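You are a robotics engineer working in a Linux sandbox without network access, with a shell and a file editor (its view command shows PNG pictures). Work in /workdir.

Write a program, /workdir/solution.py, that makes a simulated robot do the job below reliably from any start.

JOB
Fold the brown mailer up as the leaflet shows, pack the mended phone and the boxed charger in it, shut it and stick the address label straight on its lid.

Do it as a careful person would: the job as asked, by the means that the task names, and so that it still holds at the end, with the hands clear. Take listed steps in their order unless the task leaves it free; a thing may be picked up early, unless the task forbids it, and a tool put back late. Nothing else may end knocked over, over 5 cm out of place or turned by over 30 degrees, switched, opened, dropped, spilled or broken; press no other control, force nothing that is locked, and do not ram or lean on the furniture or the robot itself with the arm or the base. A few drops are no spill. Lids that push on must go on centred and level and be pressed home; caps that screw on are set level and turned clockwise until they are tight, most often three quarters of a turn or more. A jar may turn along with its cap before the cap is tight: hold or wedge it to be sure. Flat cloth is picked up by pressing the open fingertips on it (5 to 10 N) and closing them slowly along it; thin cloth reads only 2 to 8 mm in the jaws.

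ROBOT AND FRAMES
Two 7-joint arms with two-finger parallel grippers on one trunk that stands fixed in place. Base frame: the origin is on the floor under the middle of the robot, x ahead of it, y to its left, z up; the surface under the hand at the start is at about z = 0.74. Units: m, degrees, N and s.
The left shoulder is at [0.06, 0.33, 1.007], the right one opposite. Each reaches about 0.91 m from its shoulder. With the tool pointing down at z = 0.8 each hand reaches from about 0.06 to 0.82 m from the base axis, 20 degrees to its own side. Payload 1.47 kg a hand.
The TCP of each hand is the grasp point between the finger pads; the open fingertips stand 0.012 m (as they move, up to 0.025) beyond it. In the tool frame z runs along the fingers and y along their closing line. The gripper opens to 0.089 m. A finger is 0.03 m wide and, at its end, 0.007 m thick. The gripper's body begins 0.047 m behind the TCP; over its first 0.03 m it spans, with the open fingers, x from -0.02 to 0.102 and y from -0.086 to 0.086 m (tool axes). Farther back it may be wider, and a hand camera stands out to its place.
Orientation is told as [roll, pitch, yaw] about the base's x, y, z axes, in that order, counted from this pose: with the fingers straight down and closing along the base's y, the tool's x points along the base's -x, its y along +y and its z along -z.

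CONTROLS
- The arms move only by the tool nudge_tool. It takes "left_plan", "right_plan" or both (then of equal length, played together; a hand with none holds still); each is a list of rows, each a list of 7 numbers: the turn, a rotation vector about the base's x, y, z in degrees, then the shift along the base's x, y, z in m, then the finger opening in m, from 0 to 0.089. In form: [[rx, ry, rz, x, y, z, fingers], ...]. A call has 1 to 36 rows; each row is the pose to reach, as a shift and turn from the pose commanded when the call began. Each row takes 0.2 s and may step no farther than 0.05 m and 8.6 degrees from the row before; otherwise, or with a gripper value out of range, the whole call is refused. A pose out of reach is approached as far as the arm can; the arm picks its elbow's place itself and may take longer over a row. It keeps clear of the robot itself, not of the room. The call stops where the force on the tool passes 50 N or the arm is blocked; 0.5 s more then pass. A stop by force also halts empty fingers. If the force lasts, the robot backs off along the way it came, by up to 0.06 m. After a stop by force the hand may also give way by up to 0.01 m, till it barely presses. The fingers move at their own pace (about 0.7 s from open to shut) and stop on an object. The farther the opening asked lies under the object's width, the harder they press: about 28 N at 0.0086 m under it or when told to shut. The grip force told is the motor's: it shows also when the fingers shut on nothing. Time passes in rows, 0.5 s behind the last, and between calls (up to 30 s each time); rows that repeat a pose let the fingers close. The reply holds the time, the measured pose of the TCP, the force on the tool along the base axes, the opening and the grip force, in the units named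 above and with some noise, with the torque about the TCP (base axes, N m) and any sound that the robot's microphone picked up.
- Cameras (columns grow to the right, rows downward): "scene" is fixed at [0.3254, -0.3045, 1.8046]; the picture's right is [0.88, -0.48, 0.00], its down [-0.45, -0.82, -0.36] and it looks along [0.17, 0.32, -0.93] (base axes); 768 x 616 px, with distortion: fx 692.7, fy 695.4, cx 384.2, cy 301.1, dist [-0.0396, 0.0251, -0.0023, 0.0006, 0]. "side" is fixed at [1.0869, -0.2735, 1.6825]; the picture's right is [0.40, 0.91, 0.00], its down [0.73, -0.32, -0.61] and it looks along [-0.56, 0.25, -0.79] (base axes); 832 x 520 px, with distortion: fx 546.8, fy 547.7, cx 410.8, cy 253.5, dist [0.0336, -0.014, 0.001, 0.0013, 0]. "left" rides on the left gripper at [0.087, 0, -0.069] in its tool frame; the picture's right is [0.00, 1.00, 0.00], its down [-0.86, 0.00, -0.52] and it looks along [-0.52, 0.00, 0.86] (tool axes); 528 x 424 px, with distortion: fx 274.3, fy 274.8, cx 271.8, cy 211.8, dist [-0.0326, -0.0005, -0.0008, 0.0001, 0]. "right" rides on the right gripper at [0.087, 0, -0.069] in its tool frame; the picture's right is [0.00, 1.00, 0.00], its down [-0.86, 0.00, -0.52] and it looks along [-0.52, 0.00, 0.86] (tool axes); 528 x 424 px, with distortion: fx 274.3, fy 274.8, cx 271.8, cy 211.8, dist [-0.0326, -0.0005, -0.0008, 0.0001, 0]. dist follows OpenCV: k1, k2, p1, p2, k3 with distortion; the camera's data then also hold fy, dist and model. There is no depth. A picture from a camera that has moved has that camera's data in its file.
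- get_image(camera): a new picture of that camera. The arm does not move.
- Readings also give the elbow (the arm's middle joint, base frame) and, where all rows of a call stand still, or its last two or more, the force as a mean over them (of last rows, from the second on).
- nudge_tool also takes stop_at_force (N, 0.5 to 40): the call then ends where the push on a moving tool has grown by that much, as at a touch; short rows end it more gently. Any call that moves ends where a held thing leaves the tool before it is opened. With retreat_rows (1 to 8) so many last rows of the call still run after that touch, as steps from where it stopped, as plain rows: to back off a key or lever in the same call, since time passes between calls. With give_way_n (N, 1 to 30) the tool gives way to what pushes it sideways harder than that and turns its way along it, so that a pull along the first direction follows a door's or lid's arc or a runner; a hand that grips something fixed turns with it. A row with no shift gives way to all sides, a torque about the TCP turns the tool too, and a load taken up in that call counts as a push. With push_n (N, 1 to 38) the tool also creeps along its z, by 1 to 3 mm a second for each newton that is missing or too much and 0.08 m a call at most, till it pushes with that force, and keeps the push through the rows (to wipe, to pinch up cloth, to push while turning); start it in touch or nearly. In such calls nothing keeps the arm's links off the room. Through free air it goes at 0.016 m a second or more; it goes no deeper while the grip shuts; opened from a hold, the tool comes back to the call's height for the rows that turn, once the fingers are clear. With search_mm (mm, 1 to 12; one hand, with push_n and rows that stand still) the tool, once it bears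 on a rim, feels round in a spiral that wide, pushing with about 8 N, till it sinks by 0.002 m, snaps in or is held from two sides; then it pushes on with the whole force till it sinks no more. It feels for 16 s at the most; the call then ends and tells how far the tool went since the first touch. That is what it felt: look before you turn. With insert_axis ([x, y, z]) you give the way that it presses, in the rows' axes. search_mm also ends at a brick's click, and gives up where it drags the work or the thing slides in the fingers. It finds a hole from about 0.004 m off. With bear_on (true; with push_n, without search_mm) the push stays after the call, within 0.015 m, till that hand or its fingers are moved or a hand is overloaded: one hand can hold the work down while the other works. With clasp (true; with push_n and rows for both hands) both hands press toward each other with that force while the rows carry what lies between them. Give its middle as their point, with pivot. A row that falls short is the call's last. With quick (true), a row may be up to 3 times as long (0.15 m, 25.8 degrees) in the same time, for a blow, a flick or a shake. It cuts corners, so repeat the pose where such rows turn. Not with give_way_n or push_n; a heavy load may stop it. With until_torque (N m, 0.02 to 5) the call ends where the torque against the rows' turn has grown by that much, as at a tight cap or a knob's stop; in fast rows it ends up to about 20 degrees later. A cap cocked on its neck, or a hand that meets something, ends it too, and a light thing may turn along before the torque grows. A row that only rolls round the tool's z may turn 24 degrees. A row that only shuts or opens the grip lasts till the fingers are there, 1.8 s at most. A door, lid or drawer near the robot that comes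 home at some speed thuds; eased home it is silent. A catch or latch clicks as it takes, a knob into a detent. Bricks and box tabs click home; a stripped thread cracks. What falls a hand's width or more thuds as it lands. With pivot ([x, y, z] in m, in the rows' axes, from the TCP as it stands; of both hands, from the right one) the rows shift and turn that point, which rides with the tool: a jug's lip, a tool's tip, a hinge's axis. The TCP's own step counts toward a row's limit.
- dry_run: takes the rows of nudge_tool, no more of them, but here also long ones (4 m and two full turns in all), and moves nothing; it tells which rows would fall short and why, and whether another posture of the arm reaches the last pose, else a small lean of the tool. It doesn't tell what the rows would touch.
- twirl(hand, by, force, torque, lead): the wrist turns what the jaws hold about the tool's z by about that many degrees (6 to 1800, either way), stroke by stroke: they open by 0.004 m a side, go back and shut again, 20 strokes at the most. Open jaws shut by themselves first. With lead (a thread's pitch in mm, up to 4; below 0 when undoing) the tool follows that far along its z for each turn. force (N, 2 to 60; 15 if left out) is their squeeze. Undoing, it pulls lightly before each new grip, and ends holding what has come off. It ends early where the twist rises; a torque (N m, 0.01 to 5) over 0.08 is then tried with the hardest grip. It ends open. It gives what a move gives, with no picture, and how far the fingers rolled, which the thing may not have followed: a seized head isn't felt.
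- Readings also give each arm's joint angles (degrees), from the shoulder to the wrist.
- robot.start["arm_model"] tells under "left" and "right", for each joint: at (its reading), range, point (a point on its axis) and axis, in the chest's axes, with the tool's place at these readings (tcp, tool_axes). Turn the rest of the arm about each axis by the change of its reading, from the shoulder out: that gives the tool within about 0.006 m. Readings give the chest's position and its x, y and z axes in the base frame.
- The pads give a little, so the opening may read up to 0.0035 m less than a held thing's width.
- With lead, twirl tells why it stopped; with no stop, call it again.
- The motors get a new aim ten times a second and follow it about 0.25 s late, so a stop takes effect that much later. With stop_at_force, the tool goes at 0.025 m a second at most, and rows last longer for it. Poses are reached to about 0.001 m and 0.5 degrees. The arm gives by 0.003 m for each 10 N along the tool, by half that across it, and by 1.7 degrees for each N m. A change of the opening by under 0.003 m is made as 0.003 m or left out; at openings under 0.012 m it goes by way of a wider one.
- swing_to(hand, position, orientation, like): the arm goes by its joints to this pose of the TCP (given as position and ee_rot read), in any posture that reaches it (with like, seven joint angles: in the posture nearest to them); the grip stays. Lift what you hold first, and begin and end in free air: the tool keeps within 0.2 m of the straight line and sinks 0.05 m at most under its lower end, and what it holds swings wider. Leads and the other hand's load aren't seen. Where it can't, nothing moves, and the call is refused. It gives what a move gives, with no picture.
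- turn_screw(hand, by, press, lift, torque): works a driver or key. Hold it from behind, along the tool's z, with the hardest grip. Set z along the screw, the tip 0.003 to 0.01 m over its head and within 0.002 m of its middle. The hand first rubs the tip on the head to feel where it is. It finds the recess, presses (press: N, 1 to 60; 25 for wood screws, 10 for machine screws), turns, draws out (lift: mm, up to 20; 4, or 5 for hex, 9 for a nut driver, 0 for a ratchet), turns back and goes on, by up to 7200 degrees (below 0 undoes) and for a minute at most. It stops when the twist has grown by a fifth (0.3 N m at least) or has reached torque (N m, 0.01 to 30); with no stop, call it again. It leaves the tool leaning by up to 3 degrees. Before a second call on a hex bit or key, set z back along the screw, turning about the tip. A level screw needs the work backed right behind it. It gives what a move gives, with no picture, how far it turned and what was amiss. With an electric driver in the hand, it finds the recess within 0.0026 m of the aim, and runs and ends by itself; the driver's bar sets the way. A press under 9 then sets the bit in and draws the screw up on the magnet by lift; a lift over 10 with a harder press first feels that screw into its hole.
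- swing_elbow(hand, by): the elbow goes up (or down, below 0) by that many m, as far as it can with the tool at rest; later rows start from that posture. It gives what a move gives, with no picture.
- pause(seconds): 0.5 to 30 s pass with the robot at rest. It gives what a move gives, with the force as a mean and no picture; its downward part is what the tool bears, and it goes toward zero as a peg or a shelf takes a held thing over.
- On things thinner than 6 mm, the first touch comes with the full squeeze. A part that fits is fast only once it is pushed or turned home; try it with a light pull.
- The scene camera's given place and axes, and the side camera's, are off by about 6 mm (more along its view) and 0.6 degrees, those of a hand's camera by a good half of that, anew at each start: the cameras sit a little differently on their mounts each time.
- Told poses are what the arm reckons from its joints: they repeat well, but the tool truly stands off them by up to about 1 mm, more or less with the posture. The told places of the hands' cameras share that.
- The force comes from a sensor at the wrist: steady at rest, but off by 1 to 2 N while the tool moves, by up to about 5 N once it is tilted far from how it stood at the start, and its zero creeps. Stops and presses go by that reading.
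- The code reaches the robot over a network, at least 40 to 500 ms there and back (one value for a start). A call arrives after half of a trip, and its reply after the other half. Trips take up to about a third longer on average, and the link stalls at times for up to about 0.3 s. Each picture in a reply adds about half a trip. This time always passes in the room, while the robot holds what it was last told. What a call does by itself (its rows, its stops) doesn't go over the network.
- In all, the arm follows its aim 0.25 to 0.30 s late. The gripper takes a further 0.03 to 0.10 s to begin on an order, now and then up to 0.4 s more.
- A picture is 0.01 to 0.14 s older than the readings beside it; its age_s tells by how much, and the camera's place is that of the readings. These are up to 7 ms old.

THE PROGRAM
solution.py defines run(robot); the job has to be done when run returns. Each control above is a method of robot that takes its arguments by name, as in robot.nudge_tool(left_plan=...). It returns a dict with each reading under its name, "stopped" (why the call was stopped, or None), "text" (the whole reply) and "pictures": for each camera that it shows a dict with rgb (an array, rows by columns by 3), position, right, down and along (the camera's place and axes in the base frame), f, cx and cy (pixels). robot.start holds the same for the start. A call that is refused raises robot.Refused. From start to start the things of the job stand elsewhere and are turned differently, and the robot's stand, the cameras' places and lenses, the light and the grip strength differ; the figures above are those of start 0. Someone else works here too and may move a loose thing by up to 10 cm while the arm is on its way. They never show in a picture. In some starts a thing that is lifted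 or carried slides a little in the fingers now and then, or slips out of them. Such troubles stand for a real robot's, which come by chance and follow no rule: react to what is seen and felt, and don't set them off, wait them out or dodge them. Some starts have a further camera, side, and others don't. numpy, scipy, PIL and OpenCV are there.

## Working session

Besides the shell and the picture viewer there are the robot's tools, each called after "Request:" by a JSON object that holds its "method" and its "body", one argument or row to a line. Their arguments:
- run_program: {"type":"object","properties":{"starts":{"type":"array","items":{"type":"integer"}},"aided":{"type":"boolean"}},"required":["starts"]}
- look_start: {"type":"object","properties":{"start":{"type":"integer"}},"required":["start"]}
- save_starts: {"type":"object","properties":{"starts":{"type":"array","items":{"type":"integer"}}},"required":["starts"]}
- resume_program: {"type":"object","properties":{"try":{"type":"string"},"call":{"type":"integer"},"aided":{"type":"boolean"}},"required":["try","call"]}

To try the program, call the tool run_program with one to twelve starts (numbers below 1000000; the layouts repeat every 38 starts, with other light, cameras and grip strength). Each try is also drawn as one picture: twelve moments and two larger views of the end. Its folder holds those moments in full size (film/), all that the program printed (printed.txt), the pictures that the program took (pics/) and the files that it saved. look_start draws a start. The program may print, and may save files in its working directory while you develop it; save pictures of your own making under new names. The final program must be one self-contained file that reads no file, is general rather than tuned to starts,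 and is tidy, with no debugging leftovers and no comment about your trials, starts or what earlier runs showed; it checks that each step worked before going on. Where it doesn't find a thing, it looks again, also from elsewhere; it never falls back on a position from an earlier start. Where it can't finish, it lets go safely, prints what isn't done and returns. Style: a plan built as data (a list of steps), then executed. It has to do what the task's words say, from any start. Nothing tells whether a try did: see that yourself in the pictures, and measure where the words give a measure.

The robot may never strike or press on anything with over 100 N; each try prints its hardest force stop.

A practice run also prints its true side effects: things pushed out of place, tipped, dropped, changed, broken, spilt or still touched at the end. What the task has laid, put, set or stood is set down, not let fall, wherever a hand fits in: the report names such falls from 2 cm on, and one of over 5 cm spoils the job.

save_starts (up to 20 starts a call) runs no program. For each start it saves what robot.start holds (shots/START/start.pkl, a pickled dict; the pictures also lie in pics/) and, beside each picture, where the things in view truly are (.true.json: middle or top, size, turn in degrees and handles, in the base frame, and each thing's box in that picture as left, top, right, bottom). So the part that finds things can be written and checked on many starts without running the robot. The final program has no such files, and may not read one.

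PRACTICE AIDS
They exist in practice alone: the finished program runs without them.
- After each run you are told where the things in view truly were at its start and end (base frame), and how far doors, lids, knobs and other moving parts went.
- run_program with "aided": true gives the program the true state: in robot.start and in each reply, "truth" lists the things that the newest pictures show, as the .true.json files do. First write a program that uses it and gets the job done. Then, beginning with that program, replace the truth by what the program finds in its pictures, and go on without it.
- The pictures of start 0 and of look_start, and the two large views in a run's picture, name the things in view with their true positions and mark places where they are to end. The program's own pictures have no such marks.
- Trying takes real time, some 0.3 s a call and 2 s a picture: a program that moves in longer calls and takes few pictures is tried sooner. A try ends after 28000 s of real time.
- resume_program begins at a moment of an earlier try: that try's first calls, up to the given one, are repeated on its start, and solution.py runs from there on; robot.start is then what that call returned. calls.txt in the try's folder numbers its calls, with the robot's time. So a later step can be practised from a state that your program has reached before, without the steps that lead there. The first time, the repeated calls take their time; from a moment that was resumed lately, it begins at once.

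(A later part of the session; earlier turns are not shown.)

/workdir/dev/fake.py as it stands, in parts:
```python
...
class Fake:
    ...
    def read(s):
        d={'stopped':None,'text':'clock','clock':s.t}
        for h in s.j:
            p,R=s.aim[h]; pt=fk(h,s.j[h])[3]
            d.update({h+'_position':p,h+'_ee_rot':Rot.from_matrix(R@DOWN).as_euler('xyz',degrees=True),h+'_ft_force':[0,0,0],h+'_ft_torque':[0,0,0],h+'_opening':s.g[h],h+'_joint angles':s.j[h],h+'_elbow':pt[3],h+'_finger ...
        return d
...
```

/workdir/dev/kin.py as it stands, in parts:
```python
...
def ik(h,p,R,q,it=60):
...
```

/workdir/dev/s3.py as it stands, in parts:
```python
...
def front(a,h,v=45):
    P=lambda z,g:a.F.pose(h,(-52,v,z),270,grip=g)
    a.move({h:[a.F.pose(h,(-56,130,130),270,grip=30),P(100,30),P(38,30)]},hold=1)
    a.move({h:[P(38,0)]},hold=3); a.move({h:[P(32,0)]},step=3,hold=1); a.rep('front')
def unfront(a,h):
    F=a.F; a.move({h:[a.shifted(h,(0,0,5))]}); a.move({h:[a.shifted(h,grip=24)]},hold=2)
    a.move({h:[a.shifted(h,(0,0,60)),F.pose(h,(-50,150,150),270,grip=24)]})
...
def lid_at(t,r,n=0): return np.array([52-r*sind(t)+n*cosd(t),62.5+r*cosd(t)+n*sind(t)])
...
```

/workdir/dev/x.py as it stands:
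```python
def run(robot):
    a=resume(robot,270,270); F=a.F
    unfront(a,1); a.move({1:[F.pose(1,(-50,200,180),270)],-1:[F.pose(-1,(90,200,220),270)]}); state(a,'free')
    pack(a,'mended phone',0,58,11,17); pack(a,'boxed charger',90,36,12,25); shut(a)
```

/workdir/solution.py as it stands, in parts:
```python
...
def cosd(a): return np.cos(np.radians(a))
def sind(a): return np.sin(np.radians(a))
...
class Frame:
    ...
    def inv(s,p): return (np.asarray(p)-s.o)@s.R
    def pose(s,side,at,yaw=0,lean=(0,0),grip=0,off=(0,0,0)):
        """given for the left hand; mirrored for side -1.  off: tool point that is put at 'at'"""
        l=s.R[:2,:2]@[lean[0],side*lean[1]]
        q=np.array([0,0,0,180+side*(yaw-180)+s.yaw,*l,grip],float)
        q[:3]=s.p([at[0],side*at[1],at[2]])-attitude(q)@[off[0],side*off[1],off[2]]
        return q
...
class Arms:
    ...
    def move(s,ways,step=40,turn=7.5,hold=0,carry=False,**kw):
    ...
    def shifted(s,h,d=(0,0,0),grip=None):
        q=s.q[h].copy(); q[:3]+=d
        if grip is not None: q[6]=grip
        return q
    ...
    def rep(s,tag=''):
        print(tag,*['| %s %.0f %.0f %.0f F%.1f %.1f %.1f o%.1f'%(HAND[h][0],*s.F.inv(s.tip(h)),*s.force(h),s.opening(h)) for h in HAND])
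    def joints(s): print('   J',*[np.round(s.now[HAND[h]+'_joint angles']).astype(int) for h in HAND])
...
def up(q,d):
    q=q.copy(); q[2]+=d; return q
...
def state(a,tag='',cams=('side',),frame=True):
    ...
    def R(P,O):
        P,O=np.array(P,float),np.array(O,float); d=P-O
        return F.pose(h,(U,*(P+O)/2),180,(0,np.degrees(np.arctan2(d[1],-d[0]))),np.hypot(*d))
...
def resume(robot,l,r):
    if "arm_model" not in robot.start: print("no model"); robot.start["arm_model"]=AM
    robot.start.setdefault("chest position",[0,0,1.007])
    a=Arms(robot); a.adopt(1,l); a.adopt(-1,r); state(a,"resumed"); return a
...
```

```bash
cd /workdir; cat dev/s3.py dev/am.py dev/x069.py
```

```text
def gripped(q,g):
    q=q.copy(); q[:3]+=attitude(q)[:,2]*(tip_reach(g)-tip_reach(q[6])); q[6]=g; return q
def front(a,h,v=45):
    P=lambda z,g:a.F.pose(h,(-52,v,z),270,grip=g)
    a.move({h:[a.F.pose(h,(-56,130,130),270,grip=30),P(100,30),P(38,30)]},hold=1)
    a.move({h:[P(38,0)]},hold=3); a.move({h:[P(32,0)]},step=3,hold=1); a.rep('front')
def unfront(a,h):
    F=a.F; a.move({h:[a.shifted(h,(0,0,5))]}); a.move({h:[a.shifted(h,grip=24)]},hold=2)
    a.move({h:[a.shifted(h,(0,0,60)),F.pose(h,(-50,150,150),270,grip=24)]})
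def carry(a,h,goal):
    F=a.F; q=turned(a.q[h],F.o,Z,goal.yaw-F.yaw); q[:2]+=(goal.o-F.o)[:2]
    a.move({h:[up(a.q[h],4),up(q,4)]},step=12,hold=1); a.move({h:[q]},hold=1); a.F=goal
def wing(a,h,lid=55):
    F=a.F
    def P(w,d=36,back=9,n=2):
        u=lid-d*sind(w)+n*cosd(w)+6.5*(w<90); v=82+d*cosd(w)+n*sind(w); g=max(lid+back-u,0)
        return F.pose(h,(u,v,124),270,(0,52),g,off=(-15,-g/2,0))
    a.move({h:[F.pose(h,(20,175,175),270,(0,52),0),F.pose(h,(lid+20,170,150),270,(0,52),0),F.pose(h,(lid+20,118,124),270,(0,52),0,off=(-15,0,0))]},hold=1); a.rep('behind')
    a.move({h:[P(w) for w in (0,20,40,60,80,100,120)]},step=10,hold=1); a.rep('120'); state(a,'120',frame=False)
    a.move({h:[P(135,34,6),P(150,33,4),F.pose(h,(lid-1.5,52,124),270,(0,52),0,off=(-15,0,0))]},step=8,hold=4); a.rep('flat'); state(a,'flat',frame=False)
    a.move({h:[P(150,33,5),P(130,34,9),P(105,40,9),P(80,45,9),F.pose(h,(25,150,160),270,(0,52),50)]},step=14,hold=1); state(a,'wing',('side','scene'))
def tuck(a,h,lid=57):
    F=a.F
    def P(t,k,g=0):
        c=np.array([53.2-100*sind(t),62.5+100*cosd(t)]); d=t+k; p=c+18*np.array([-sind(d),cosd(d)])
        return F.pose(h,(p[0],45,p[1]),270,(-d,0),g)
    a.move({h:[F.pose(h,(20,170,250),270,(0,20),40),up(P(-2,0,40),60),P(-2,0,40)]},hold=1)
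    a.move({h:[P(-2,0,0)]},hold=4); a.rep('pinch'); state(a,'pinch',frame=False)
    a.move({h:[P(-2-t*48,t*50) for t in np.linspace(0,1,6)[1:]]},step=12,hold=1); a.rep('half'); state(a,'half',frame=False)
    a.move({h:[P(-50-t*45,50+t*62) for t in np.linspace(0,1,6)[1:]]},step=12,hold=1); a.rep('back'); state(a,'back',('side','scene'),frame=False)
    a.move({h:[P(-95+t*45,112-t*52) for t in np.linspace(0,1,5)[1:]]},step=15)
    a.move({h:[P(-50,60,30)]},hold=2); a.move({h:[a.shifted(h,(-10,0,60))]},hold=1); state(a,'tuck',('side','scene'))
def pack(a,name,across,width,tip,low):
    h=-1; F=a.F; state(a,'',('scene','side'),frame=False); t=a.T[name]; c=1000*np.array(t['centre'])
    yaw=(t['yaw']+across-90-70)%180+70; end=90 if yaw<180 else 270
    G=lambda z,g:np.array([c[0],c[1],TABLE+z,yaw,0,0,g],float)
    a.move({h:[at_z(a.q[h],max(150,a.q[h][2]-TABLE)),G(150,width+22),G(40,width+22)]},hold=1); a.joints()
    a.move({h:[G(tip,width+22)]},step=15,hold=1); f0=a.force(h)
    a.move({h:[gripped(G(tip,width),width-12)]},hold=3); a.rep('grip')
    def B(u,v,z,g=width-12):
        return gripped(np.array([*F.p((u,v,z)),end+F.yaw,0,0,width]),g)
    a.move({h:[gripped(G(60,width),width-12),B(-20,-200,120),B(-10,0,120),B(0,0,70)]},carry=True,hold=2); a.rep('over'); print('weight',a.force(h)-f0); a.joints()
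    a.move({h:[B(0,0,low+12)]},step=15,carry=True,hold=1)
    a.move({h:[B(0,0,low-4)]},step=4,carry=True,stop_at_force=3); a.rep('down'); state(a,'down',frame=False)
    a.move({h:[a.shifted(h,(0,0,1))]}); a.move({h:[gripped(a.q[h],width+6)]},hold=2); a.rep('open')
    a.move({h:[a.shifted(h,(0,0,20)),B(-5,0,120,width+6),B(-20,-200,150,width+6)]},step=25); state(a,'packed',('side','scene'))
    print(a.T.get(name))
def touching(F,h,point,normal,yaw,lean,grip=0):
    """pose whose fingertips just touch, at point, a face with this outward normal (all in the mailer's left-hand axes)"""
    q=F.pose(h,point,yaw,lean,grip); n=F.R@[normal[0],h*normal[1],normal[2]]
    c=np.array([[x,y*(grip/2+6.5),0] for x in(-15,15) for y in(-1,1)])@attitude(q).T; d=c@n
    w=np.exp((d.min()-d)/2); q[:3]-=w@c/w.sum(); return q
def lid_at(t,r,n=0): return np.array([52-r*sind(t)+n*cosd(t),62.5+r*cosd(t)+n*sind(t)])
def shut(a):
    F=a.F
    def Lid(t,r=75,n=1.5,v=68):
        p=lid_at(t,r,n); return touching(F,-1,(p[0],v,p[1]),(cosd(t),0,sind(t)),270,(0,50))
    def Tuck(t,k,r=45,n=1.5):
        d=t+k; p=lid_at(t,100)+r*np.array([-sind(d),cosd(d)])+n*np.array([cosd(d),sind(d)])
        return touching(F,1,(p[0],-20,p[1]),(cosd(d),0,sind(d)),180,(-45,0),10)
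    E=F.pose(1,(-51.5,-10,62.5),180,(-45,0),60)
    a.swing(1,F.pose(1,(-90,10,130),180,(-45,0)))
    a.move({1:[up(E,40),up(E,12)],-1:[F.pose(-1,(110,180,150),270,(0,50)),Lid(-49,75,35,150)]}); a.press(1,E,12); a.rep('edge'); F=state(a,'edge')
    a.move({-1:[Lid(-49,75,35)]+[Lid(t) for t in range(-49,36,7)]},step=14,hold=1); a.rep('35'); state(a,'35',frame=False); a.joints()
    a.lift(1,8)
    a.move({1:[F.pose(1,(-105,-20,95),180,(-45,0),10),F.pose(1,(-115,-20,150),180,(-45,0),10)]})
    a.move({-1:[Lid(t) for t in (42,48,52)],1:[a.q[1],Tuck(52,45),Tuck(52,45)]},step=14,hold=1); a.rep('52'); state(a,'52',frame=False)
    a.move({1:[Tuck(52,k) for k in range(52,115,7)]+[Tuck(52,114)]},step=8,hold=1); a.rep('tuck'); state(a,'tuck',frame=False)
    a.move({-1:[Lid(t) for t in (56,60,64)],1:[Tuck(56,114,42),Tuck(60,113,37),Tuck(64,111,31)]},step=5,hold=1); a.rep('64'); state(a,'64',frame=False)
    a.move({-1:[Lid(t) for t in (67,72,78,84,90)],1:[a.shifted(1,(-6,0,6)),a.shifted(1,(-30,0,20))]},step=6,hold=2); a.rep('90'); state(a,'90',frame=False)
    a.move({-1:[Lid(96)]},step=3,hold=2); a.rep('96'); state(a,'96',frame=False)
    a.move({-1:[a.shifted(-1,(0,0,25)),F.pose(-1,(0,170,170),270,(0,30))]},step=15,hold=5); state(a,'shut',('side','scene'))
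AM={'left': {'at': [40.02, -13.32, -13.68, 117.51, -3.23, 75.45, -152.52], 'point': [[0.06, 0.33, 0.0], [0.06, 0.33, 0.0], [0.0083, 0.3734, 0.2851], [0.0543, 0.351, 0.2969], [0.3676, 0.1928, 0.2858], [0.3676, 0.1928, 0.2858], [0.435, 0.1577, 0.1888]], 'axis': [[0.0, 0.0, -1.0], [0.6431, 0.7658, 0.0], [0.1764, -0.1481, -0.9731], [0.4486, 0.8921, -0.0545], [-0.8586, 0.447, 0.251], [0.4618, 0.887, 0.0], [-0.0001, 0.0001, 1.0]], 'tcp': [0.4351, 0.1577, 0.039], 'tool_axes': [[-1.0, 0.0004, -0.0001], [0.0004, 1.0, -0.0001], [0.0001, -0.0001, -1.0]]}, 'right': {'at': [-13.29, 8.3, -30.28, 95.51, 4.27, 77.35, 135.74], 'point': [[0.06, -0.33, 0.0], [0.06, -0.33, 0.0], [0.1012, -0.3397, 0.2899], [0.1387, -0.3758, 0.2834], [0.3943, -0.6166, 0.2838], [0.3943, -0.6166, 0.2838], [0.4487, -0.6697, 0.1868]], 'axis': [[0.0, 0.0, 1.0], [0.2299, 0.9732, 0.0], [0.1405, -0.0332, 0.9895], [0.6841, 0.7258, -0.0728], [0.699, -0.6808, -0.2191], [0.6977, 0.7164, -0.0001], [-0.0001, -0.0001, -1.0]], 'tcp': [0.4487, -0.6697, 0.037], 'tool_axes': [[-1.0, -0.0002, 0.0001], [-0.0002, 1.0, -0.0001], [-0.0001, -0.0001, -1.0]]}}
def resume(robot,l,r):
    if "arm_model" not in robot.start: print("no model"); robot.start["arm_model"]=AM
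    robot.start.setdefault("chest position",[0,0,1.007])
    a=Arms(robot); a.adopt(1,l); a.adopt(-1,r); state(a,"resumed"); return a
def gripped(q,g):
    q=q.copy(); q[:3]+=attitude(q)[:,2]*(tip_reach(g)-tip_reach(q[6])); q[6]=g; return q
def run(robot):
    a=resume(robot,180,180); F=a.F; h=1; U=6
    a.q[1][6]=a.opening(1); a.q[-1][6]=0
    def st(tag):
        a.rep(tag); gf=a.now['left_finger_force']; state(a,'',('side',),frame=False); print('    gf',gf,{k:round(v,1) for k,v in a.A.items() if k in('lt','li','lo','lw','lid','F')},a.T['brown mailer'].get('tilt'))
    def R(P,O):
        P,O=np.array(P,float),np.array(O,float); d=P-O
        return F.pose(h,(U,*(P+O)/2),180,(0,np.degrees(np.arctan2(d[1],-d[0]))),np.hypot(*d))
    top=lambda f,r=30:(93.3-r*sind(f),62.5+r*cosd(f))
    Wl=lambda l,s,g:F.pose(h,(U,93.3+s*sind(l)+1.5*cosd(l),1.5+s*cosd(l)-1.5*sind(l)),180,(0,l),g,off=(0,-g/2,0))
    l=20
    a.move({h:[Wl(2,42,45),Wl(8,50,80),Wl(l,55,80)]},step=10,hold=0)
    a.move({h:[Wl(l,55,68),gripped(Wl(l,55,63),52)]},step=3,hold=3); st('squeeze')
    a.move({h:[gripped(Wl(l,48,63),57),gripped(Wl(l,30,62),56),gripped(Wl(l,16,58),52)]},step=6,hold=1); st('drag')
    a.move({h:[Wl(l,24,60),Wl(l,26,80)]},step=5,hold=1); st('open')
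    a.move({h:[Wl(20,52,82),R(top(68,75),(95,50)),R(top(45,66),(95,48)),R(top(45,45),(95,46))]},step=12,hold=1); st('over')
    a.move({h:[R(top(75,44),(95,45)),R(top(100,41),(95,43))]},step=8,hold=1); st('push')
    a.move({h:[R(top(120,37),(95,40)),R(top(135,33),(95,38)),R(top(146,30),(95,38))]},step=6,turn=6,hold=1); st('push')
    if a.A.get('lt',0)>80: return
    lock(a,1); st('L locked')
    lock(a,-1); st('R locked')
    for h in HAND: a.sync(h)
    C=lambda h,z,v,l=0,g=89,yaw=200,u=12:F.pose(h,(u,v,z),yaw,(0,l),g,off=(15,g/2,0))
    a.move({h:[C(h,20,78),C(h,40,76),C(h,90,76),C(h,160,120)] for h in HAND},step=15); state(a,'free',('side','scene'))
```

Request:
{"method": "resume_program", "body": {
  "try": "072_start5",
  "call": 255,
  "aided": true
}}

```text
start 5: the program ran to its end; ended at 481 s after 57 calls; force stops 0; side effects: none; picture: runs/073_start5/film.png
truly, at the start (base frame, m): brown mailer middle [0.543, 0.072, 0.741], turned -89.0 degrees; mended phone middle [0.687, -0.282, 0.754], turned 139.0 degrees; brown mailer inside top [0.547, 0.072, 0.743], turned -89.0 degrees; boxed charger middle [0.764, -0.194, 0.756], turned 139.0 degrees; address label middle [0.672, 0.381, 0.815], turned -55.0 degrees; brown mailer left front ear middle [0.461, 0.183, 0.741], turned to -0.0 degrees (shut 90.0, open 0.0); brown mailer front wall middle [0.461, 0.071, 0.741], turned to 0.0 degrees (shut 90.0, open 0.0); brown mailer left outer wall middle [0.541, 0.196, 0.741], turned to -0.0 degrees (shut 90.0, open 0.0); brown mailer left wall top middle [0.541, 0.229, 0.741], turned to -0.0 degrees (shut 90.0, open 0.0); brown mailer left inner wall middle [0.54, 0.262, 0.741], turned to -0.0 degrees (shut 90.0, open 0.0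); brown mailer left back ear middle [0.622, 0.185, 0.741], turned to 0.0 degrees (shut 90.0, open 0.0); brown mailer right front ear middle [0.463, -0.042, 0.741], turned to -0.0 degrees (shut 90.0, open 0.0); brown mailer back wall middle [0.625, 0.073, 0.741], turned to -0.0 degrees (shut 90.0, open 0.0); brown mailer right outer wall middle [0.544, -0.052, 0.741], turned to -0.0 degrees (shut 90.0, open 0.0); brown mailer right wall top middle [0.544, -0.086, 0.741], turned to -0.0 degrees (shut 90.0, open 0.0); brown mailer left lid wing middle [0.704, 0.178, 0.741], turned to 0.0 degrees (shut 90.0, open 0.0)
truly, at the end (base frame, m): brown mailer middle [0.536, 0.036, 0.741], turned -80.0 degrees; mended phone middle [0.516, 0.033, 0.751], turned -170.0 degrees; brown mailer inside top [0.54, 0.037, 0.743], turned -80.0 degrees; boxed charger middle [0.506, 0.031, 0.769], turned 100.0 degrees; address label middle [0.672, 0.381, 0.815], turned -55.0 degrees; brown mailer front wall middle [0.485, 0.027, 0.772], turned to 89.6 degrees (shut 90.0, open 0.0); brown mailer right wall top middle [0.553, -0.052, 0.802], turned to 92.4 degrees (shut 90.0, open 0.0); brown mailer right inner wall middle [0.552, -0.048, 0.773], turned to 86.9 degrees (shut 90.0, open 0.0); brown mailer right lid wing middle [0.572, -0.039, 0.849], turned to 93.1 degrees (shut 90.0, open 0.0); brown mailer right outer wall middle [0.553, -0.056, 0.772], turned to 89.6 degrees (shut 90.0, open 0.0); brown mailer tuck flap middle [0.548, 0.039, 0.913], turned to 56.4 degrees (shut 90.0, open 0.0); brown mailer left front ear middle [0.491, 0.12, 0.771], turned to 89.4 degrees (shut 90.0, open 0.0); brown mailer lid middle [0.579, 0.044, 0.852], turned to 7.3 degrees (shut 90.0, open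 0.0); brown mailer left wall top middle [0.52, 0.125, 0.802], turned to 92.3 degrees (shut 90.0, open 0.0); brown mailer right back ear middle [0.58, -0.047, 0.77], turned to 89.5 degrees (shut 90.0, open 0.0); brown mailer left inner wall middle [0.521, 0.121, 0.773], turned to 87.1 degrees (shut 90.0, open 0.0)
truly, parts that move: brown mailer left front ear turns from 90 (shut) to 0 (open) degrees: -0 at the start, -0 to 89.5 on the way, 89.4 at the end; brown mailer front wall turns from 90 (shut) to 0 (open) degrees: 0 at the start, 0 to 91.3 on the way, 89.6 at the end; brown mailer left outer wall turns from 90 (shut) to 0 (open) degrees: -0 at the start, -0 to 89.6 on the way, 89.5 at the end; brown mailer left wall top turns from 90 (shut) to 0 (open) degrees: -0 at the start, -0 to 93.2 on the way, 92.3 at the end; brown mailer left inner wall turns from 90 (shut) to 0 (open) degrees: -0 at the start, -0 to 87.1 on the way, 87.1 at the end; brown mailer left back ear turns from 90 (shut) to 0 (open) degrees: 0 at the start, 0 to 89.5 on the way, 89.4 at the end; brown mailer right front ear turns from 90 (shut) to 0 (open) degrees: -0 at the start, -0 to 89.5 on the way, 89.4 at the end; brown mailer back wall turns from 90 (shut) to 0 (open) degrees: -0 at the start, -0 to 91.3 on the way, 91 at the end
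0.128, 0.016], 'yaw': 179.0, 'tilt': 0, 'foot_top_z': [0.743, 0.759]}
  note: ['right hand out of reach, approached as far as the arm can: row 19 (row 19: the arm is stretched; short by 0.009 m and 4.0 degrees)']
   J [ 45  -9 -26 131  -5  57 113] [11 69  1 18 -1 93 49]
grip | l -56 201 170 F-0.5 0.3 0.6 o0.0 | r 253 -193 12 F-0.2 0.0 0.2 o36.0
over | l -56 201 170 F-0.2 0.5 0.5 o0.0 | r -1 0 69 F-0.1 0.3 -0.5 o36.0
weight [-0.2  0.3 -0.6]
   J [ 45  -9 -26 131  -5  58 113] [ 35  26   2 106  -1  49 127]
down | l -56 201 170 F-0.3 0.4 0.5 o0.0 | r -0 0 23 F0.3 0.3 0.5 o36.0
## down [0.51, -0.001, 0.741] -90.0 0 F=89 B=89 lfe=89 lbe=89 rbe=89 lo=90 lt=92 li=87 ro=90 rt=93 ri=87
open | l -56 201 170 F-0.1 0.2 0.5 o0.0 | r -0 1 25 F0.0 0.2 0.3 o42.0
## packed [0.51, -0.001, 0.741] -90.0 0 lfe=89 rfe=89 rbe=89 lo=90 lt=92 li=87 ro=90 rt=93 ri=87 lw=93 rw=93
{'name': 'boxed charger', 'centre': [0.51, -0.001, 0.769], 'size': [0.07, 0.036, 0.02], 'yaw': 90.0, 'tilt': 0, 'foot_top_z': [0.759, 0.779]}
  swing l 2.4s [ 55  -2  -3 142 -78  35 118] off3 err0.3 zmin130 lidzone 0 elb0.34 
edge | l -52 -12 62 F-4.8 2.4 12.7 o58.4 | r 137 -160 74 F0.1 0.3 0.0 o0.0
## edge [0.51, -0.001, 0.741] -90.0 0 F=91 B=89 lfe=90 rfe=90 lt=92 li=87 ro=90 rt=92 ri=87 rw=93
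35 | l -53 -11 46 F-4.6 1.4 8.1 o61.9 | r 18 -60 138 F1.4 -2.9 2.2 o0.0
## 35 [0.54, 0.028, 0.766] -72.0 29 F=90 lid=32 tuck=50 lfe=89 rfe=89 rbe=90 ro=90 rt=92 ri=87 lw=93 rw=93
   J [ 53  18  -4 132 -94  32 135] [ 12  14   0 122  66  54  56]
52 | l -61 -19 131 F-0.5 0.4 0.3 o9.5 | r 0 -58 122 F0.7 -0.6 1.2 o0.0
## 52 [0.532, 0.035, 0.761] -80.0 23 F=90 B=91 lid=40 tuck=60 rfe=89 rbe=90 ro=90 rt=92 ri=87 lw=93 rw=93
tuck | l -49 -20 70 F-0.4 0.2 0.5 o9.5 | r -0 -58 121 F0.0 0.5 0.1 o0.0
## tuck [0.536, 0.036, 0.741] -80.0 0 F=90 lid=7 tuck=56 lfe=89 rfe=89 rbe=90 lt=92 ro=90 rt=92 ri=87 rw=93
64 | l -52 -20 65 F-0.4 0.1 0.3 o9.5 | r -9 -58 108 F0.1 0.6 0.0 o0.0
## 64 [0.536, 0.036, 0.741] -80.0 0 F=90 lid=7 tuck=56 lfe=89 rfe=89 rbe=90 lt=92 ro=90 rt=92 ri=87 rw=93
90 | l -82 -20 85 F-0.3 0.5 0.2 o9.5 | r -23 -58 75 F0.2 0.5 0.3 o0.0
## 90 [0.536, 0.036, 0.741] -80.0 0 F=90 B=91 lid=7 tuck=56 lfe=89 rfe=89 rbe=90 ro=90 rt=92 ri=87 rw=93
96 | l -82 -20 85 F-0.3 0.3 0.4 o9.5 | r -25 -59 68 F-0.1 0.6 0.2 o0.0
## 96 [0.536, 0.036, 0.741] -80.0 0 F=90 B=91 lid=7 tuck=56 lfe=89 rfe=89 rbe=90 ro=90 rt=92 ri=87 rw=93
## shut [0.536, 0.036, 0.741] -80.0 0 F=90 lid=7 tuck=56 lfe=89 rfe=89 rbe=90 lt=92 ro=90 rt=92 ri=87 rw=93
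```

View /workdir/runs/073_start5/film.png

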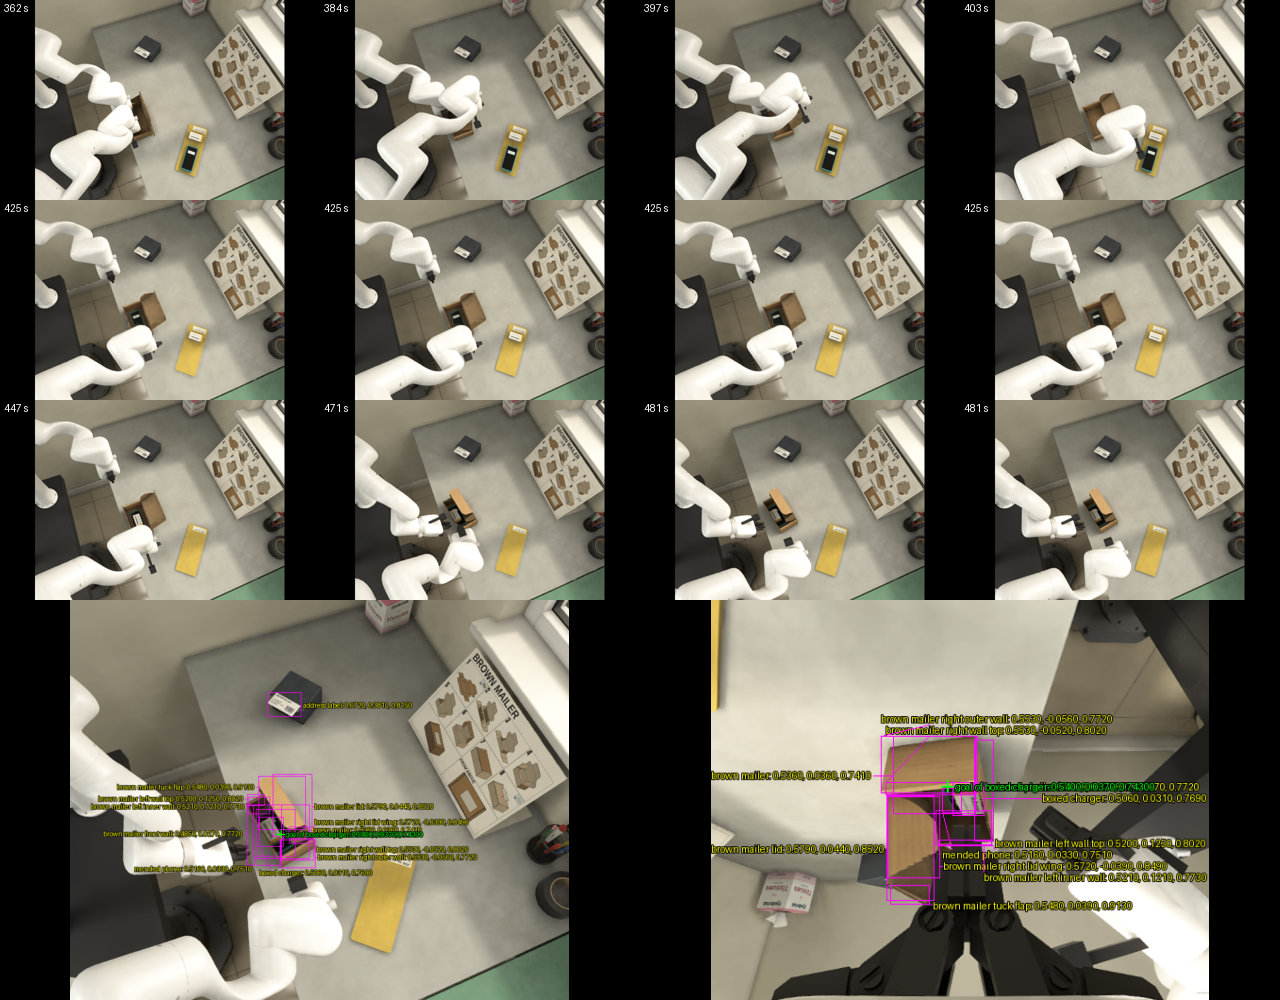

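```bash
cd /workdir; head -20 runs/073_start5/printed.txt; tail -62 runs/073_start5/calls.txt | cut -c1-110; ls runs/073_start5/pics | grep png | tr '\n' ' '; cat dev/mont.py
```

```text
## resumed [0.511, -0.001, 0.742] -89.0 0 F=90 B=91 lid=-49 tuck=56 lfe=89 lbe=90 lo=90 lt=93 li=87 lw=93 rw=93
## free [0.509, -0.001, 0.741] -90.0 0 lid=-48 tuck=56 lfe=89 lbe=90 rbe=90 lo=90 lt=93 li=87 rt=93 lw=93 rw=93
   J [ 45  -9 -26 131  -5  58 113] [ -3  42   9  86  -8  53 -40]
grip | l -55 201 170 F-0.3 0.3 0.4 o0.0 | r 178 -281 11 F-0.4 -0.1 -1.9 o58.1
over | l -54 201 170 F-0.4 0.4 0.5 o0.0 | r 0 1 71 F0.0 -0.1 -1.4 o58.1
weight [-0.1  0.1 -1.4]
   J [ 45  -9 -26 131  -5  58 113] [ 13  28  26 106 -16  49 -43]
down | l -54 201 170 F-0.3 0.6 0.6 o0.0 | r 0 1 15 F-0.5 -0.1 -1.4 o58.1
## down [0.51, -0.001, 0.742] -90.0 0 F=90 B=91 lfe=89 rfe=89 lbe=90 lo=90 lt=93 li=87 ro=90 rt=93 ri=86
open | l -54 201 170 F-0.3 0.4 0.4 o0.0 | r 0 1 16 F-0.2 0.1 0.2 o63.7
## packed [0.51, -0.001, 0.741] -90.0 0 lfe=89 rfe=89 rbe=89 lo=90 lt=92 li=87 ro=90 rt=93 ri=87 lw=93 rw=93
{'name': 'mended phone', 'centre': [0.509, 0.0, 0.751], 'size': [0.058, 0.128, 0.016], 'yaw': 179.0, 'tilt': 0, 'foot_top_z': [0.743, 0.759]}
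  note: ['right hand out of reach, approached as far as the arm can: row 19 (row 19: the arm is stretched; short by 0.009 m and 4.0 degrees)']
   J [ 45  -9 -26 131  -5  57 113] [11 69  1 18 -1 93 49]
grip | l -56 201 170 F-0.5 0.3 0.6 o0.0 | r 253 -193 12 F-0.2 0.0 0.2 o36.0
over | l -56 201 170 F-0.2 0.5 0.5 o0.0 | r -1 0 69 F-0.1 0.3 -0.5 o36.0
weight [-0.2  0.3 -0.6]
   J [ 45  -9 -26 131  -5  58 113] [ 35  26   2 106  -1  49 127]
down | l -56 201 170 F-0.3 0.4 0.5 o0.0 | r -0 0 23 F0.3 0.3 0.5 o36.0
## down [0.51, -0.001, 0.741] -90.0 0 F=89 B=89 lfe=89 lbe=89 rbe=89 lo=90 lt=92 li=87 ro=90 rt=93 ri=87
251 394.3 s nudge_tool
252 395.7 s nudge_tool
253 396.8 s nudge_tool
254 396.9 s get_image
255 397.0 s get_image
256 397.1 s get_image
257 397.9 s nudge_tool
258 400.1 s nudge_tool
259 401.8 s nudge_tool
260 403.1 s nudge_tool
261 403.2 s get_image
262 403.2 s get_image
263 403.4 s get_image
264 408.9 s nudge_tool
265 410.1 s nudge_tool
266 412.2 s nudge_tool
267 416.4 s nudge_tool
268 417.8 s nudge_tool
269 419.5 s nudge_tool
270 419.6 s get_image
271 420.4 s nudge_tool
272 421.8 s nudge_tool
273 425.1 s nudge_tool
274 425.2 s get_image
275 425.3 s get_image
276 425.3 s get_image
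277 425.4 s get_image
278 429.9 s nudge_tool
279 432.7 s nudge_tool
280 434.0 s nudge_tool
281 438.6 s nudge_tool
282 440.0 s nudge_tool
283 441.6 s nudge_tool
284 441.7 s get_image
285 442.5 s nudge_tool
286 443.6 s nudge_tool
287 447.1 s nudge_tool
288 447.2 s get_image
289 447.3 s get_image
290 449.5 s swing_to
291 452.2 s nudge_tool
292 453.2 s nudge_tool
293 455.2 s nudge_tool
294 455.2 s get_image
295 459.2 s nudge_tool
296 461.0 s nudge_tool
297 461.0 s get_image
298 462.1 s nudge_tool
299 463.5 s nudge_tool
300 465.8 s nudge_tool
301 465.9 s get_image
302 469.1 s nudge_tool
303 469.1 s get_image
304 471.1 s nudge_tool
305 471.2 s get_image
306 474.8 s nudge_tool
307 474.9 s get_image
308 476.4 s nudge_tool
309 476.5 s get_image
310 480.5 s nudge_tool
311 480.7 s get_image
312 480.8 s get_image
305_scene.png 306_side.png 311_side.png 312_scene.png 313_side.png 320_side.png 325_side.png 326_scene.png 327_scene.png 328_side.png 335_side.png 339_side.png 340_scene.png 345_side.png 348_side.png 352_side.png 354_side.png 357_side.png 359_side.png 361_side.png 363_side.png 364_scene.png import sys,cv2,glob,numpy as np
sys.path.insert(0,'/workdir/dev')
from lib import *
# usage: mont.py run idx... ; crops around the box
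run=glob.glob('/workdir/runs/%s_*'%sys.argv[1])[0]; fs=sorted(glob.glob(run+'/pics/*.png')); ims=[]
for i in sys.argv[2:]:
    f=fs[int(i)]; p=loadpic(f); im=p['rgb'][:,:,::-1]
    if 'side' in f or 'scene' in f:
        c=project(p,[0.5,0,0.8]).astype(int); x,y=max(0,c[0]-150),max(0,c[1]-120); im=im[y:y+240,x:x+300]
    im=cv2.resize(im,(600,480),interpolation=cv2.INTER_CUBIC); cv2.putText(im,f.split('/')[-1],(5,20),0,0.6,(0,255,255),2); ims.append(im)
n=3 if len(ims)>4 or len(ims)==3 else 2
ims+=[ims[0]*0]*(-len(ims)%n)
cv2.imwrite('/workdir/dev/m.png',np.vstack([np.hstack(ims[i:i+n]) for i in range(0,len(ims),n)]))
```

```bash
cd /workdir; python3 dev/mont.py 073 11 13 14 15 16 20
```

```text
(no output)
```

View /workdir/dev/m.png

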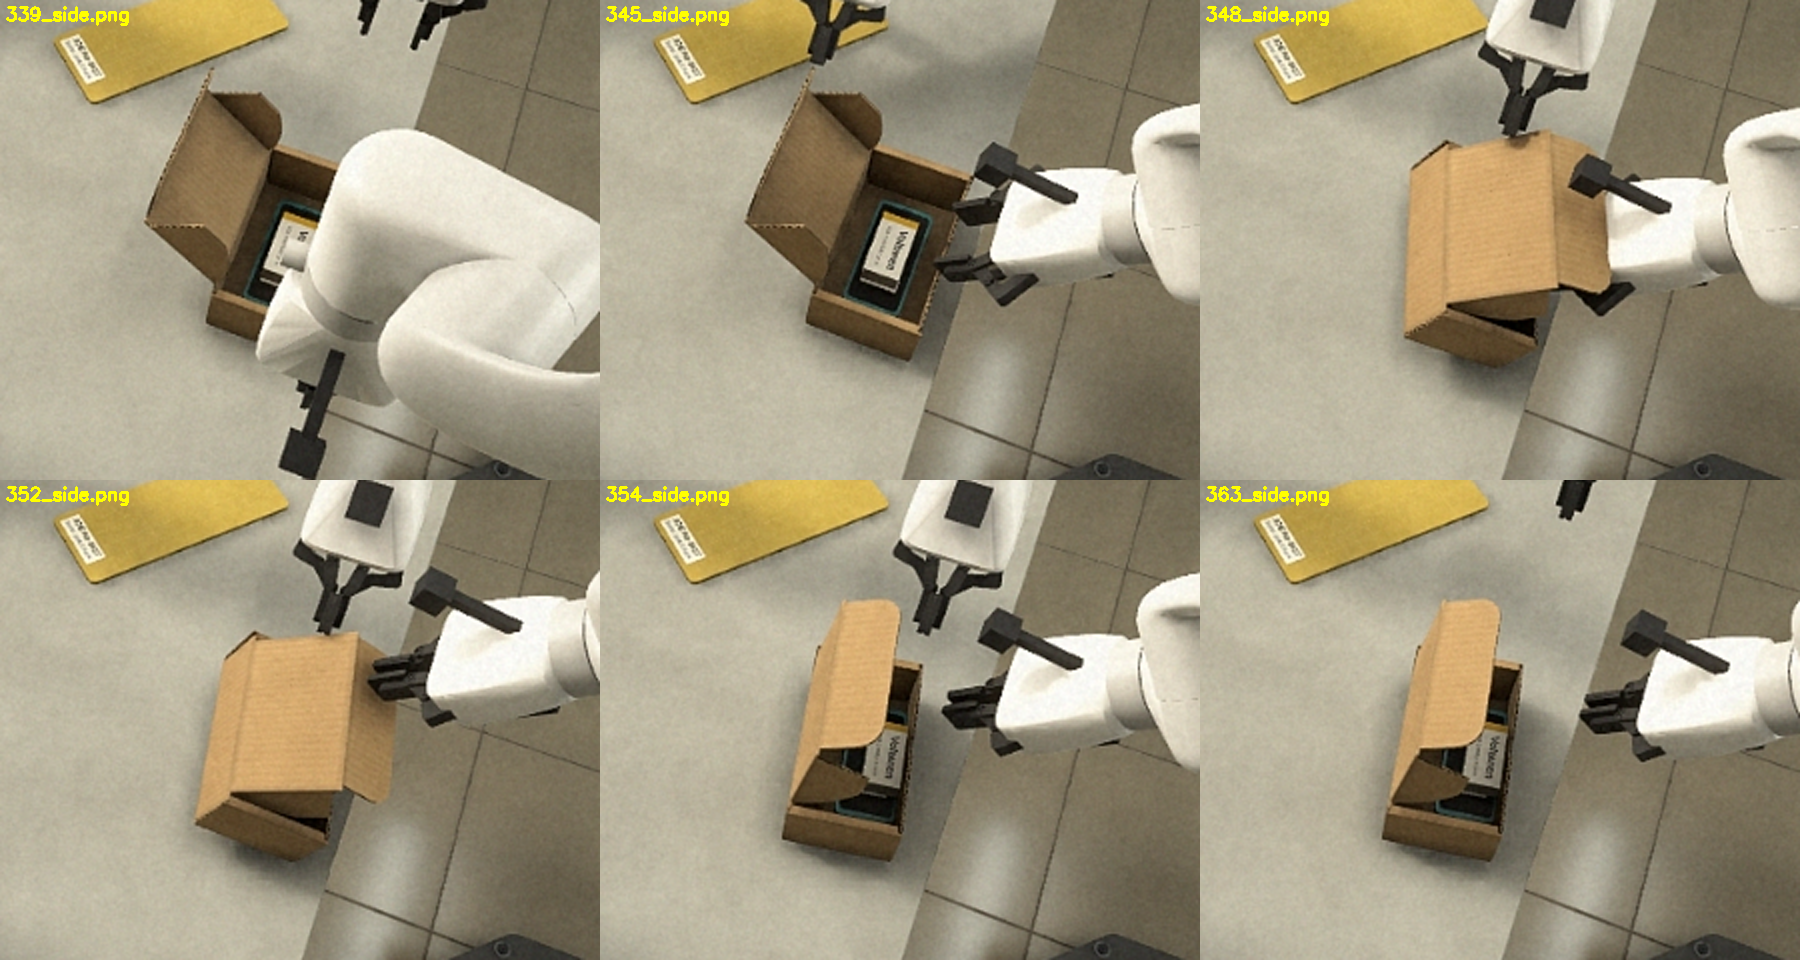

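```bash
cd /workdir; cat dev/fake.py | head -80; cat dev/lib.py
```

```text
"""offline kinematic check of solution.py: usage fake.py [edge y]..."""
import sys,io,contextlib,traceback; sys.path.insert(0,'/workdir/dev')
from kin import *
G={'__name__':'sol'}; exec(open('/workdir/solution.py').read(),G)
DOWN=G['DOWN']
def where():
    st=[f for f in traceback.extract_stack() if f.filename=='<string>' and f.name not in('move','reach','press','lift','swing','run','<module>')]
    return '/'.join('%s:%d'%(f.name,f.lineno) for f in st[-2:])
class Fake:
    class Refused(Exception): pass
    def __init__(s):
        s.start=start(5); s.j={h:np.array(s.start[h+'_joint angles'],float) for h in('left','right')}; s.g={h:0.0887 for h in s.j}; s.t=0
        s.aim={h:fk(h,s.j[h])[:2] for h in s.j}; s.seen=set(); s.start.update(s.read())
    def warn(s,k,msg):
        w=where()
        if (w,k) not in s.seen: s.seen.add((w,k)); print(w,k,msg,file=sys.stderr)
    def read(s):
        d={'stopped':None,'text':'clock','clock':s.t}
        for h in s.j:
            p,R=s.aim[h]; pt=fk(h,s.j[h])[3]
            d.update({h+'_position':p,h+'_ee_rot':Rot.from_matrix(R@DOWN).as_euler('xyz',degrees=True),h+'_ft_force':[0,0,0],h+'_ft_torque':[0,0,0],h+'_opening':s.g[h],h+'_joint angles':s.j[h],h+'_elbow':pt[3],h+'_finger_force':0})
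        return d
    def check(s,h,e):
        j=s.j[h]; el=fk(h,j)[3][3]
        if e>.002: s.warn('reach','%s %.3f %s'%(h,e,j.round()))
        if j[3]>171: s.warn('J4','%s %s'%(h,j.round()))
        if abs(j[6])>168: s.warn('J7','%s %s'%(h,j.round()))
        if h=='left' and el[1]>.42: s.warn('elbow','%s %.2f'%(j.round(),el[1]))
    def nudge_tool(s,left_plan=None,right_plan=None,**kw):
        for h,plan in (('left',left_plan),('right',right_plan)):
            if not plan: continue
            p0,R0=s.aim[h]; last=(p0,R0)
            for r in plan:
                p=p0+r[3:6]; R=Rot.from_rotvec(np.radians(r[:3])).as_matrix()@R0
                if np.linalg.norm(p-last[0])>.05 or G['angle'](R,last[1])>8.6: s.warn('STEP','')
                s.j[h],e=ik(h,p,R,s.j[h],20); s.check(h,e); last=p,R; s.g[h]=r[6]
            s.aim[h]=last
        s.t+=.2*len(left_plan or right_plan)+.8
        return s.read()
    def swing_to(s,hand,position,orientation,like):
        h=hand; R=Rot.from_euler('xyz',orientation,degrees=True).as_matrix()@DOWN; j0=s.j[h]
        j1,e=ik(h,np.array(position),R,like); other='left' if h=='right' else 'right'
        O=1000*s.aim[other][0]+G['HULL']@s.aim[other][1].T
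        for t in np.linspace(0,1,25):
            s.j[h]=j0+(j1-j0)*t; s.check(h,e); p,M=fk(h,s.j[h])[:2]; Wp=1000*p+G['HULL']@M.T; u,v,z=s.a.F.inv(Wp).T
            if ((z<75)&(u>-115)).any(): s.warn('swing low','%s %.0f'%(h,z.min()))
            if ((z<90)&(abs(v)>120)&(u>45)).any(): s.warn('swing obstacle',h)
            if getattr(s.a,'lid_up',0) and ((z<225)&(u>40)&(abs(v)<145)&(u<160)).any(): s.warn('swing lid',h)
            if np.linalg.norm(Wp[:,None]-O,axis=2).min()<50: s.warn('swing other',h)
        s.aim[h]=np.array(position),R; s.t+=1+np.abs(j1-j0).max()/55
        return s.read()
    def pause(s,seconds): s.t+=seconds; return s.read()
args=[float(x) for x in sys.argv[1:]] or [280,25,280,-25,480,0]
for edge,y in zip(args[::2],args[1::2]):
    print('== edge',edge,y,file=sys.stderr); f=Fake()
    def state(a,*k,**kw):
        f.a=a; a.A={}; return a.F
    def drag(a,goal,*k,_d=G.get('drag0',G['drag'])):
        _d(a,goal,*k) if 0 else None
        a.F=G['Frame'](goal.o[0],y,0); a.move({h:[a.F.pose(h,(20,k[0] if k else 125,z),180) for z in (100,3,25)] for h in (1,-1)})
    def slide(a,h,goal):
        d=goal.o[0]-a.F.o[0]; a.F=G['Frame'](goal.o[0],y,0); a.move({h:[a.shifted(h,(d,0,0))]})
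    G['slide']=slide; G['state']=state; G['drag']=drag; G['EDGE']=edge
    A=G.setdefault('Arms0',G['Arms'])
    def Arms(r,A=A):
        f.a=A(r); f.a.F=G['Frame'](edge+150,y,0); return f.a
    G['Arms']=Arms
    with contextlib.redirect_stdout(io.StringIO()): G['run'](f)
    print('time %.0f'%f.t,file=sys.stderr)
import json,glob,pickle,numpy as np,cv2
def truth(s):
    T={}
    for f in glob.glob(f'/workdir/shots/{s}/pics/*.true.json'):
        for t in json.load(open(f))['things']: T[t['name']]=t
    return T
def start(s): return pickle.load(open(f'/workdir/shots/{s}/start.pkl','rb'))
def loadpic(p):
    d=json.load(open(p.replace('.png','.json')))
    d={k:(np.array(v) if isinstance(v,list) else v) for k,v in d.items()}
    d['rgb']=cv2.imread(p)[:,:,::-1].copy(); return d
def project(pic,P):
    P=np.asarray(P,float); d=P-np.asarray(pic['position'])
    z=d@np.asarray(pic['along']); x=d@np.asarray(pic['right'])/z; y=d@np.asarray(pic['down'])/z
    k1,k2,p1,p2,k3=pic.get('dist',[0]*5); r2=x*x+y*y; g=1+k1*r2+k2*r2*r2+k3*r2**3
    xd=x*g+2*p1*x*y+p2*(r2+2*x*x); yd=y*g+p1*(r2+2*y*y)+2*p2*x*y
    return np.stack([pic['f']*xd+pic['cx'],pic.get('fy',pic['f'])*yd+pic['cy']],-1)
def ortho(pic,c,yaw,z,ur,vr,res):
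    # image: up = +u (mailer x), left = +v
    u=np.arange(ur[1],ur[0],-res); v=np.arange(vr[1],vr[0],-res)
    U,V=np.meshgrid(u,v,indexing='ij'); cs,sn=np.cos(yaw),np.sin(yaw)
    P=np.stack([c[0]+U*cs-V*sn,c[1]+U*sn+V*cs,np.full_like(U,z)],-1)
    px=project(pic,P).astype(np.float32)
    return cv2.remap(pic['rgb'],px[...,0],px[...,1],cv2.INTER_CUBIC)
```

```bash
cd /workdir; python3 - <<'E'
s=open('dev/s3.py').read()
s=s[:s.index('def shut(a):')]+'''def fork(F,t,k,lean=0,g=None,r=37):
    d=t+k; n=np.array([cosd(d),sind(d)]); e=np.array([cosd(lean),-sind(lean)]); m=np.array([cosd(t),sind(t)])
    I=lid_at(t,100)+r*np.array([-sind(d),cosd(d)])+n*(1.5+max(0,6.5*e@n,12.5*e@n-9*sind(d+lean)))
    if g is None: g=(lid_at(t,0,1.5)-I)@m/(e@m)
    c=I+e*g/2; return F.pose(-1,(c[0],0,c[1]),270,(lean,0),g)
def shut(a):
    F=a.F; K=lambda *p,**k:fork(F,*p,**k)
    def st(tag): a.rep(tag); state(a,tag,frame=False)
    front(a,1,60)
    q=K(-49,56,0,44); b=q.copy(); b[:3]+=F.R[:,0]*25
    a.move({-1:[F.pose(-1,(110,170,230),270,grip=44),up(b,50),b,q]+[K(t,k,0,44) for t,k in((-42,60),(-35,66),(-27,73),(-20,80))]},step=14,hold=1); st('-20')
    unfront(a,1); st('free')
    a.move({-1:[K(t,k,0,44) for t,k in((-10,89),(0,98),(10,105),(20,111),(30,115))]},step=12,hold=1); st('30')
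    a.move({-1:[K(40,117,0),K(46,117,-5),K(52,117,-10)]},step=8,hold=1); st('52')
    a.move({-1:[K(57,117,-15),K(62,116,-19),K(67,114,-22)]},step=5,hold=1); st('67'); a.joints()
    def L(t,r,lean,g=70):
        p=lid_at(t,r,1.5); return F.pose(-1,(p[0],0,p[1]),270,(lean,0),g,off=(0,g/2,0))
    print(F.inv(a.q[-1][:3]),a.q[-1][6],F.inv(L(67,55,-22)[:3]))
    a.move({-1:[L(67,55,-22)]},step=5,hold=1); st('open')
    a.move({-1:[L(73,58,-16),L(80,60,-10),L(88,60,-2)]},step=6,hold=1); st('88')
    a.move({-1:[L(98,60,-2)]},step=3,hold=1); st('98')
    a.move({-1:[a.shifted(-1,(0,0,25)),F.pose(-1,(0,170,170),270,(0,0),70)]},step=15,hold=5); state(a,'shut',('side','scene'))
'''
open('dev/s3.py','w').write(s)
open('dev/x.py','w').write('''def run(robot):
    a=resume(robot,270,270); shut(a)
''')
E
dev/mk; cat > /tmp/k.py <<'E'
import sys; sys.path.insert(0,'/workdir/dev')
from kin import *
G={}; exec(open('/workdir/solution.py').read(),G)
for x in (430,510,560):
  for y in (-30,30):
    F=G['Frame'](x,y,0); j=np.array([35,26,2,106,-1,49,127.])
    for t,k,l in((-49,56,0),(0,98,0),(40,117,0),(52,117,-10),(62,116,-19),(67,114,-22)):
        q=G['fork'](F,t,k,l,44 if t<35 else None); p,R=G['tcp'](q); j,e=ik('right',p/1000,R,j)
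        if t in(-49,40,67): print(x,y,t,j.round(),round(e,4),round(q[6]))
print(G['attitude'](q)[:,1])
E
python3 /tmp/k.py
```

```text
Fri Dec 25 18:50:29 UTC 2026
430 -30 -49 [ 29.  28.   0.  85.  -0.  67. 120.] 0.0 44
430 -30 40 [ 36.   8.   4. 125.  -1.  47. 130.] 0.0001 46
430 -30 67 [ 42.   3.   1. 142. -40.  23. 169.] 0.0 51
430 30 -49 [ 33.  36.   1.  73.  -1.  71. 125.] 0.0001 44
430 30 40 [ 41.  15.   4. 116.  -1.  50. 136.] 0.0001 46
430 30 67 [ 52.  10.  -3. 132. -37.  27. 171.] 0.0 51
510 -30 -49 [ 27.  47.  -0.  54.   0.  79. 116.] 0.0 44
510 -30 40 [ 33.  19.   1. 110.  -0.  52. 124.] 0.0001 46
510 -30 67 [ 45.  13.  -8. 131. -32.  22. 156.] 0.0 51
510 30 -49 [ 31.  65.   0.  23.  -0.  92. 121.] 0.0024 44
510 30 40 [ 38.  25.   1. 100.  -1.  55. 129.] 0.0001 46
510 30 67 [ 52.  19.  -9. 122. -28.  26. 158.] 0.0 51
560 -30 -49 [ 24.  57.   0.  37.  -0.  83. 115.] 0.0149 44
560 -30 40 [ 30.  26.   1.  98.  -1.  55. 122.] 0.0001 46
560 -30 67 [ 43.  19.  -9. 123. -25.  22. 147.] 0.0 51
560 30 -49 [ 29.  58.   0.  37.  -0.  80. 119.] 0.0332 44
560 30 40 [ 35.  33.   1.  88.  -1.  59. 127.] 0.0001 46
560 30 67 [ 49.  24. -10. 114. -23.  27. 150.] 0.0 51
[-9.27183855e-01  2.22044605e-16 -3.74606593e-01]
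```

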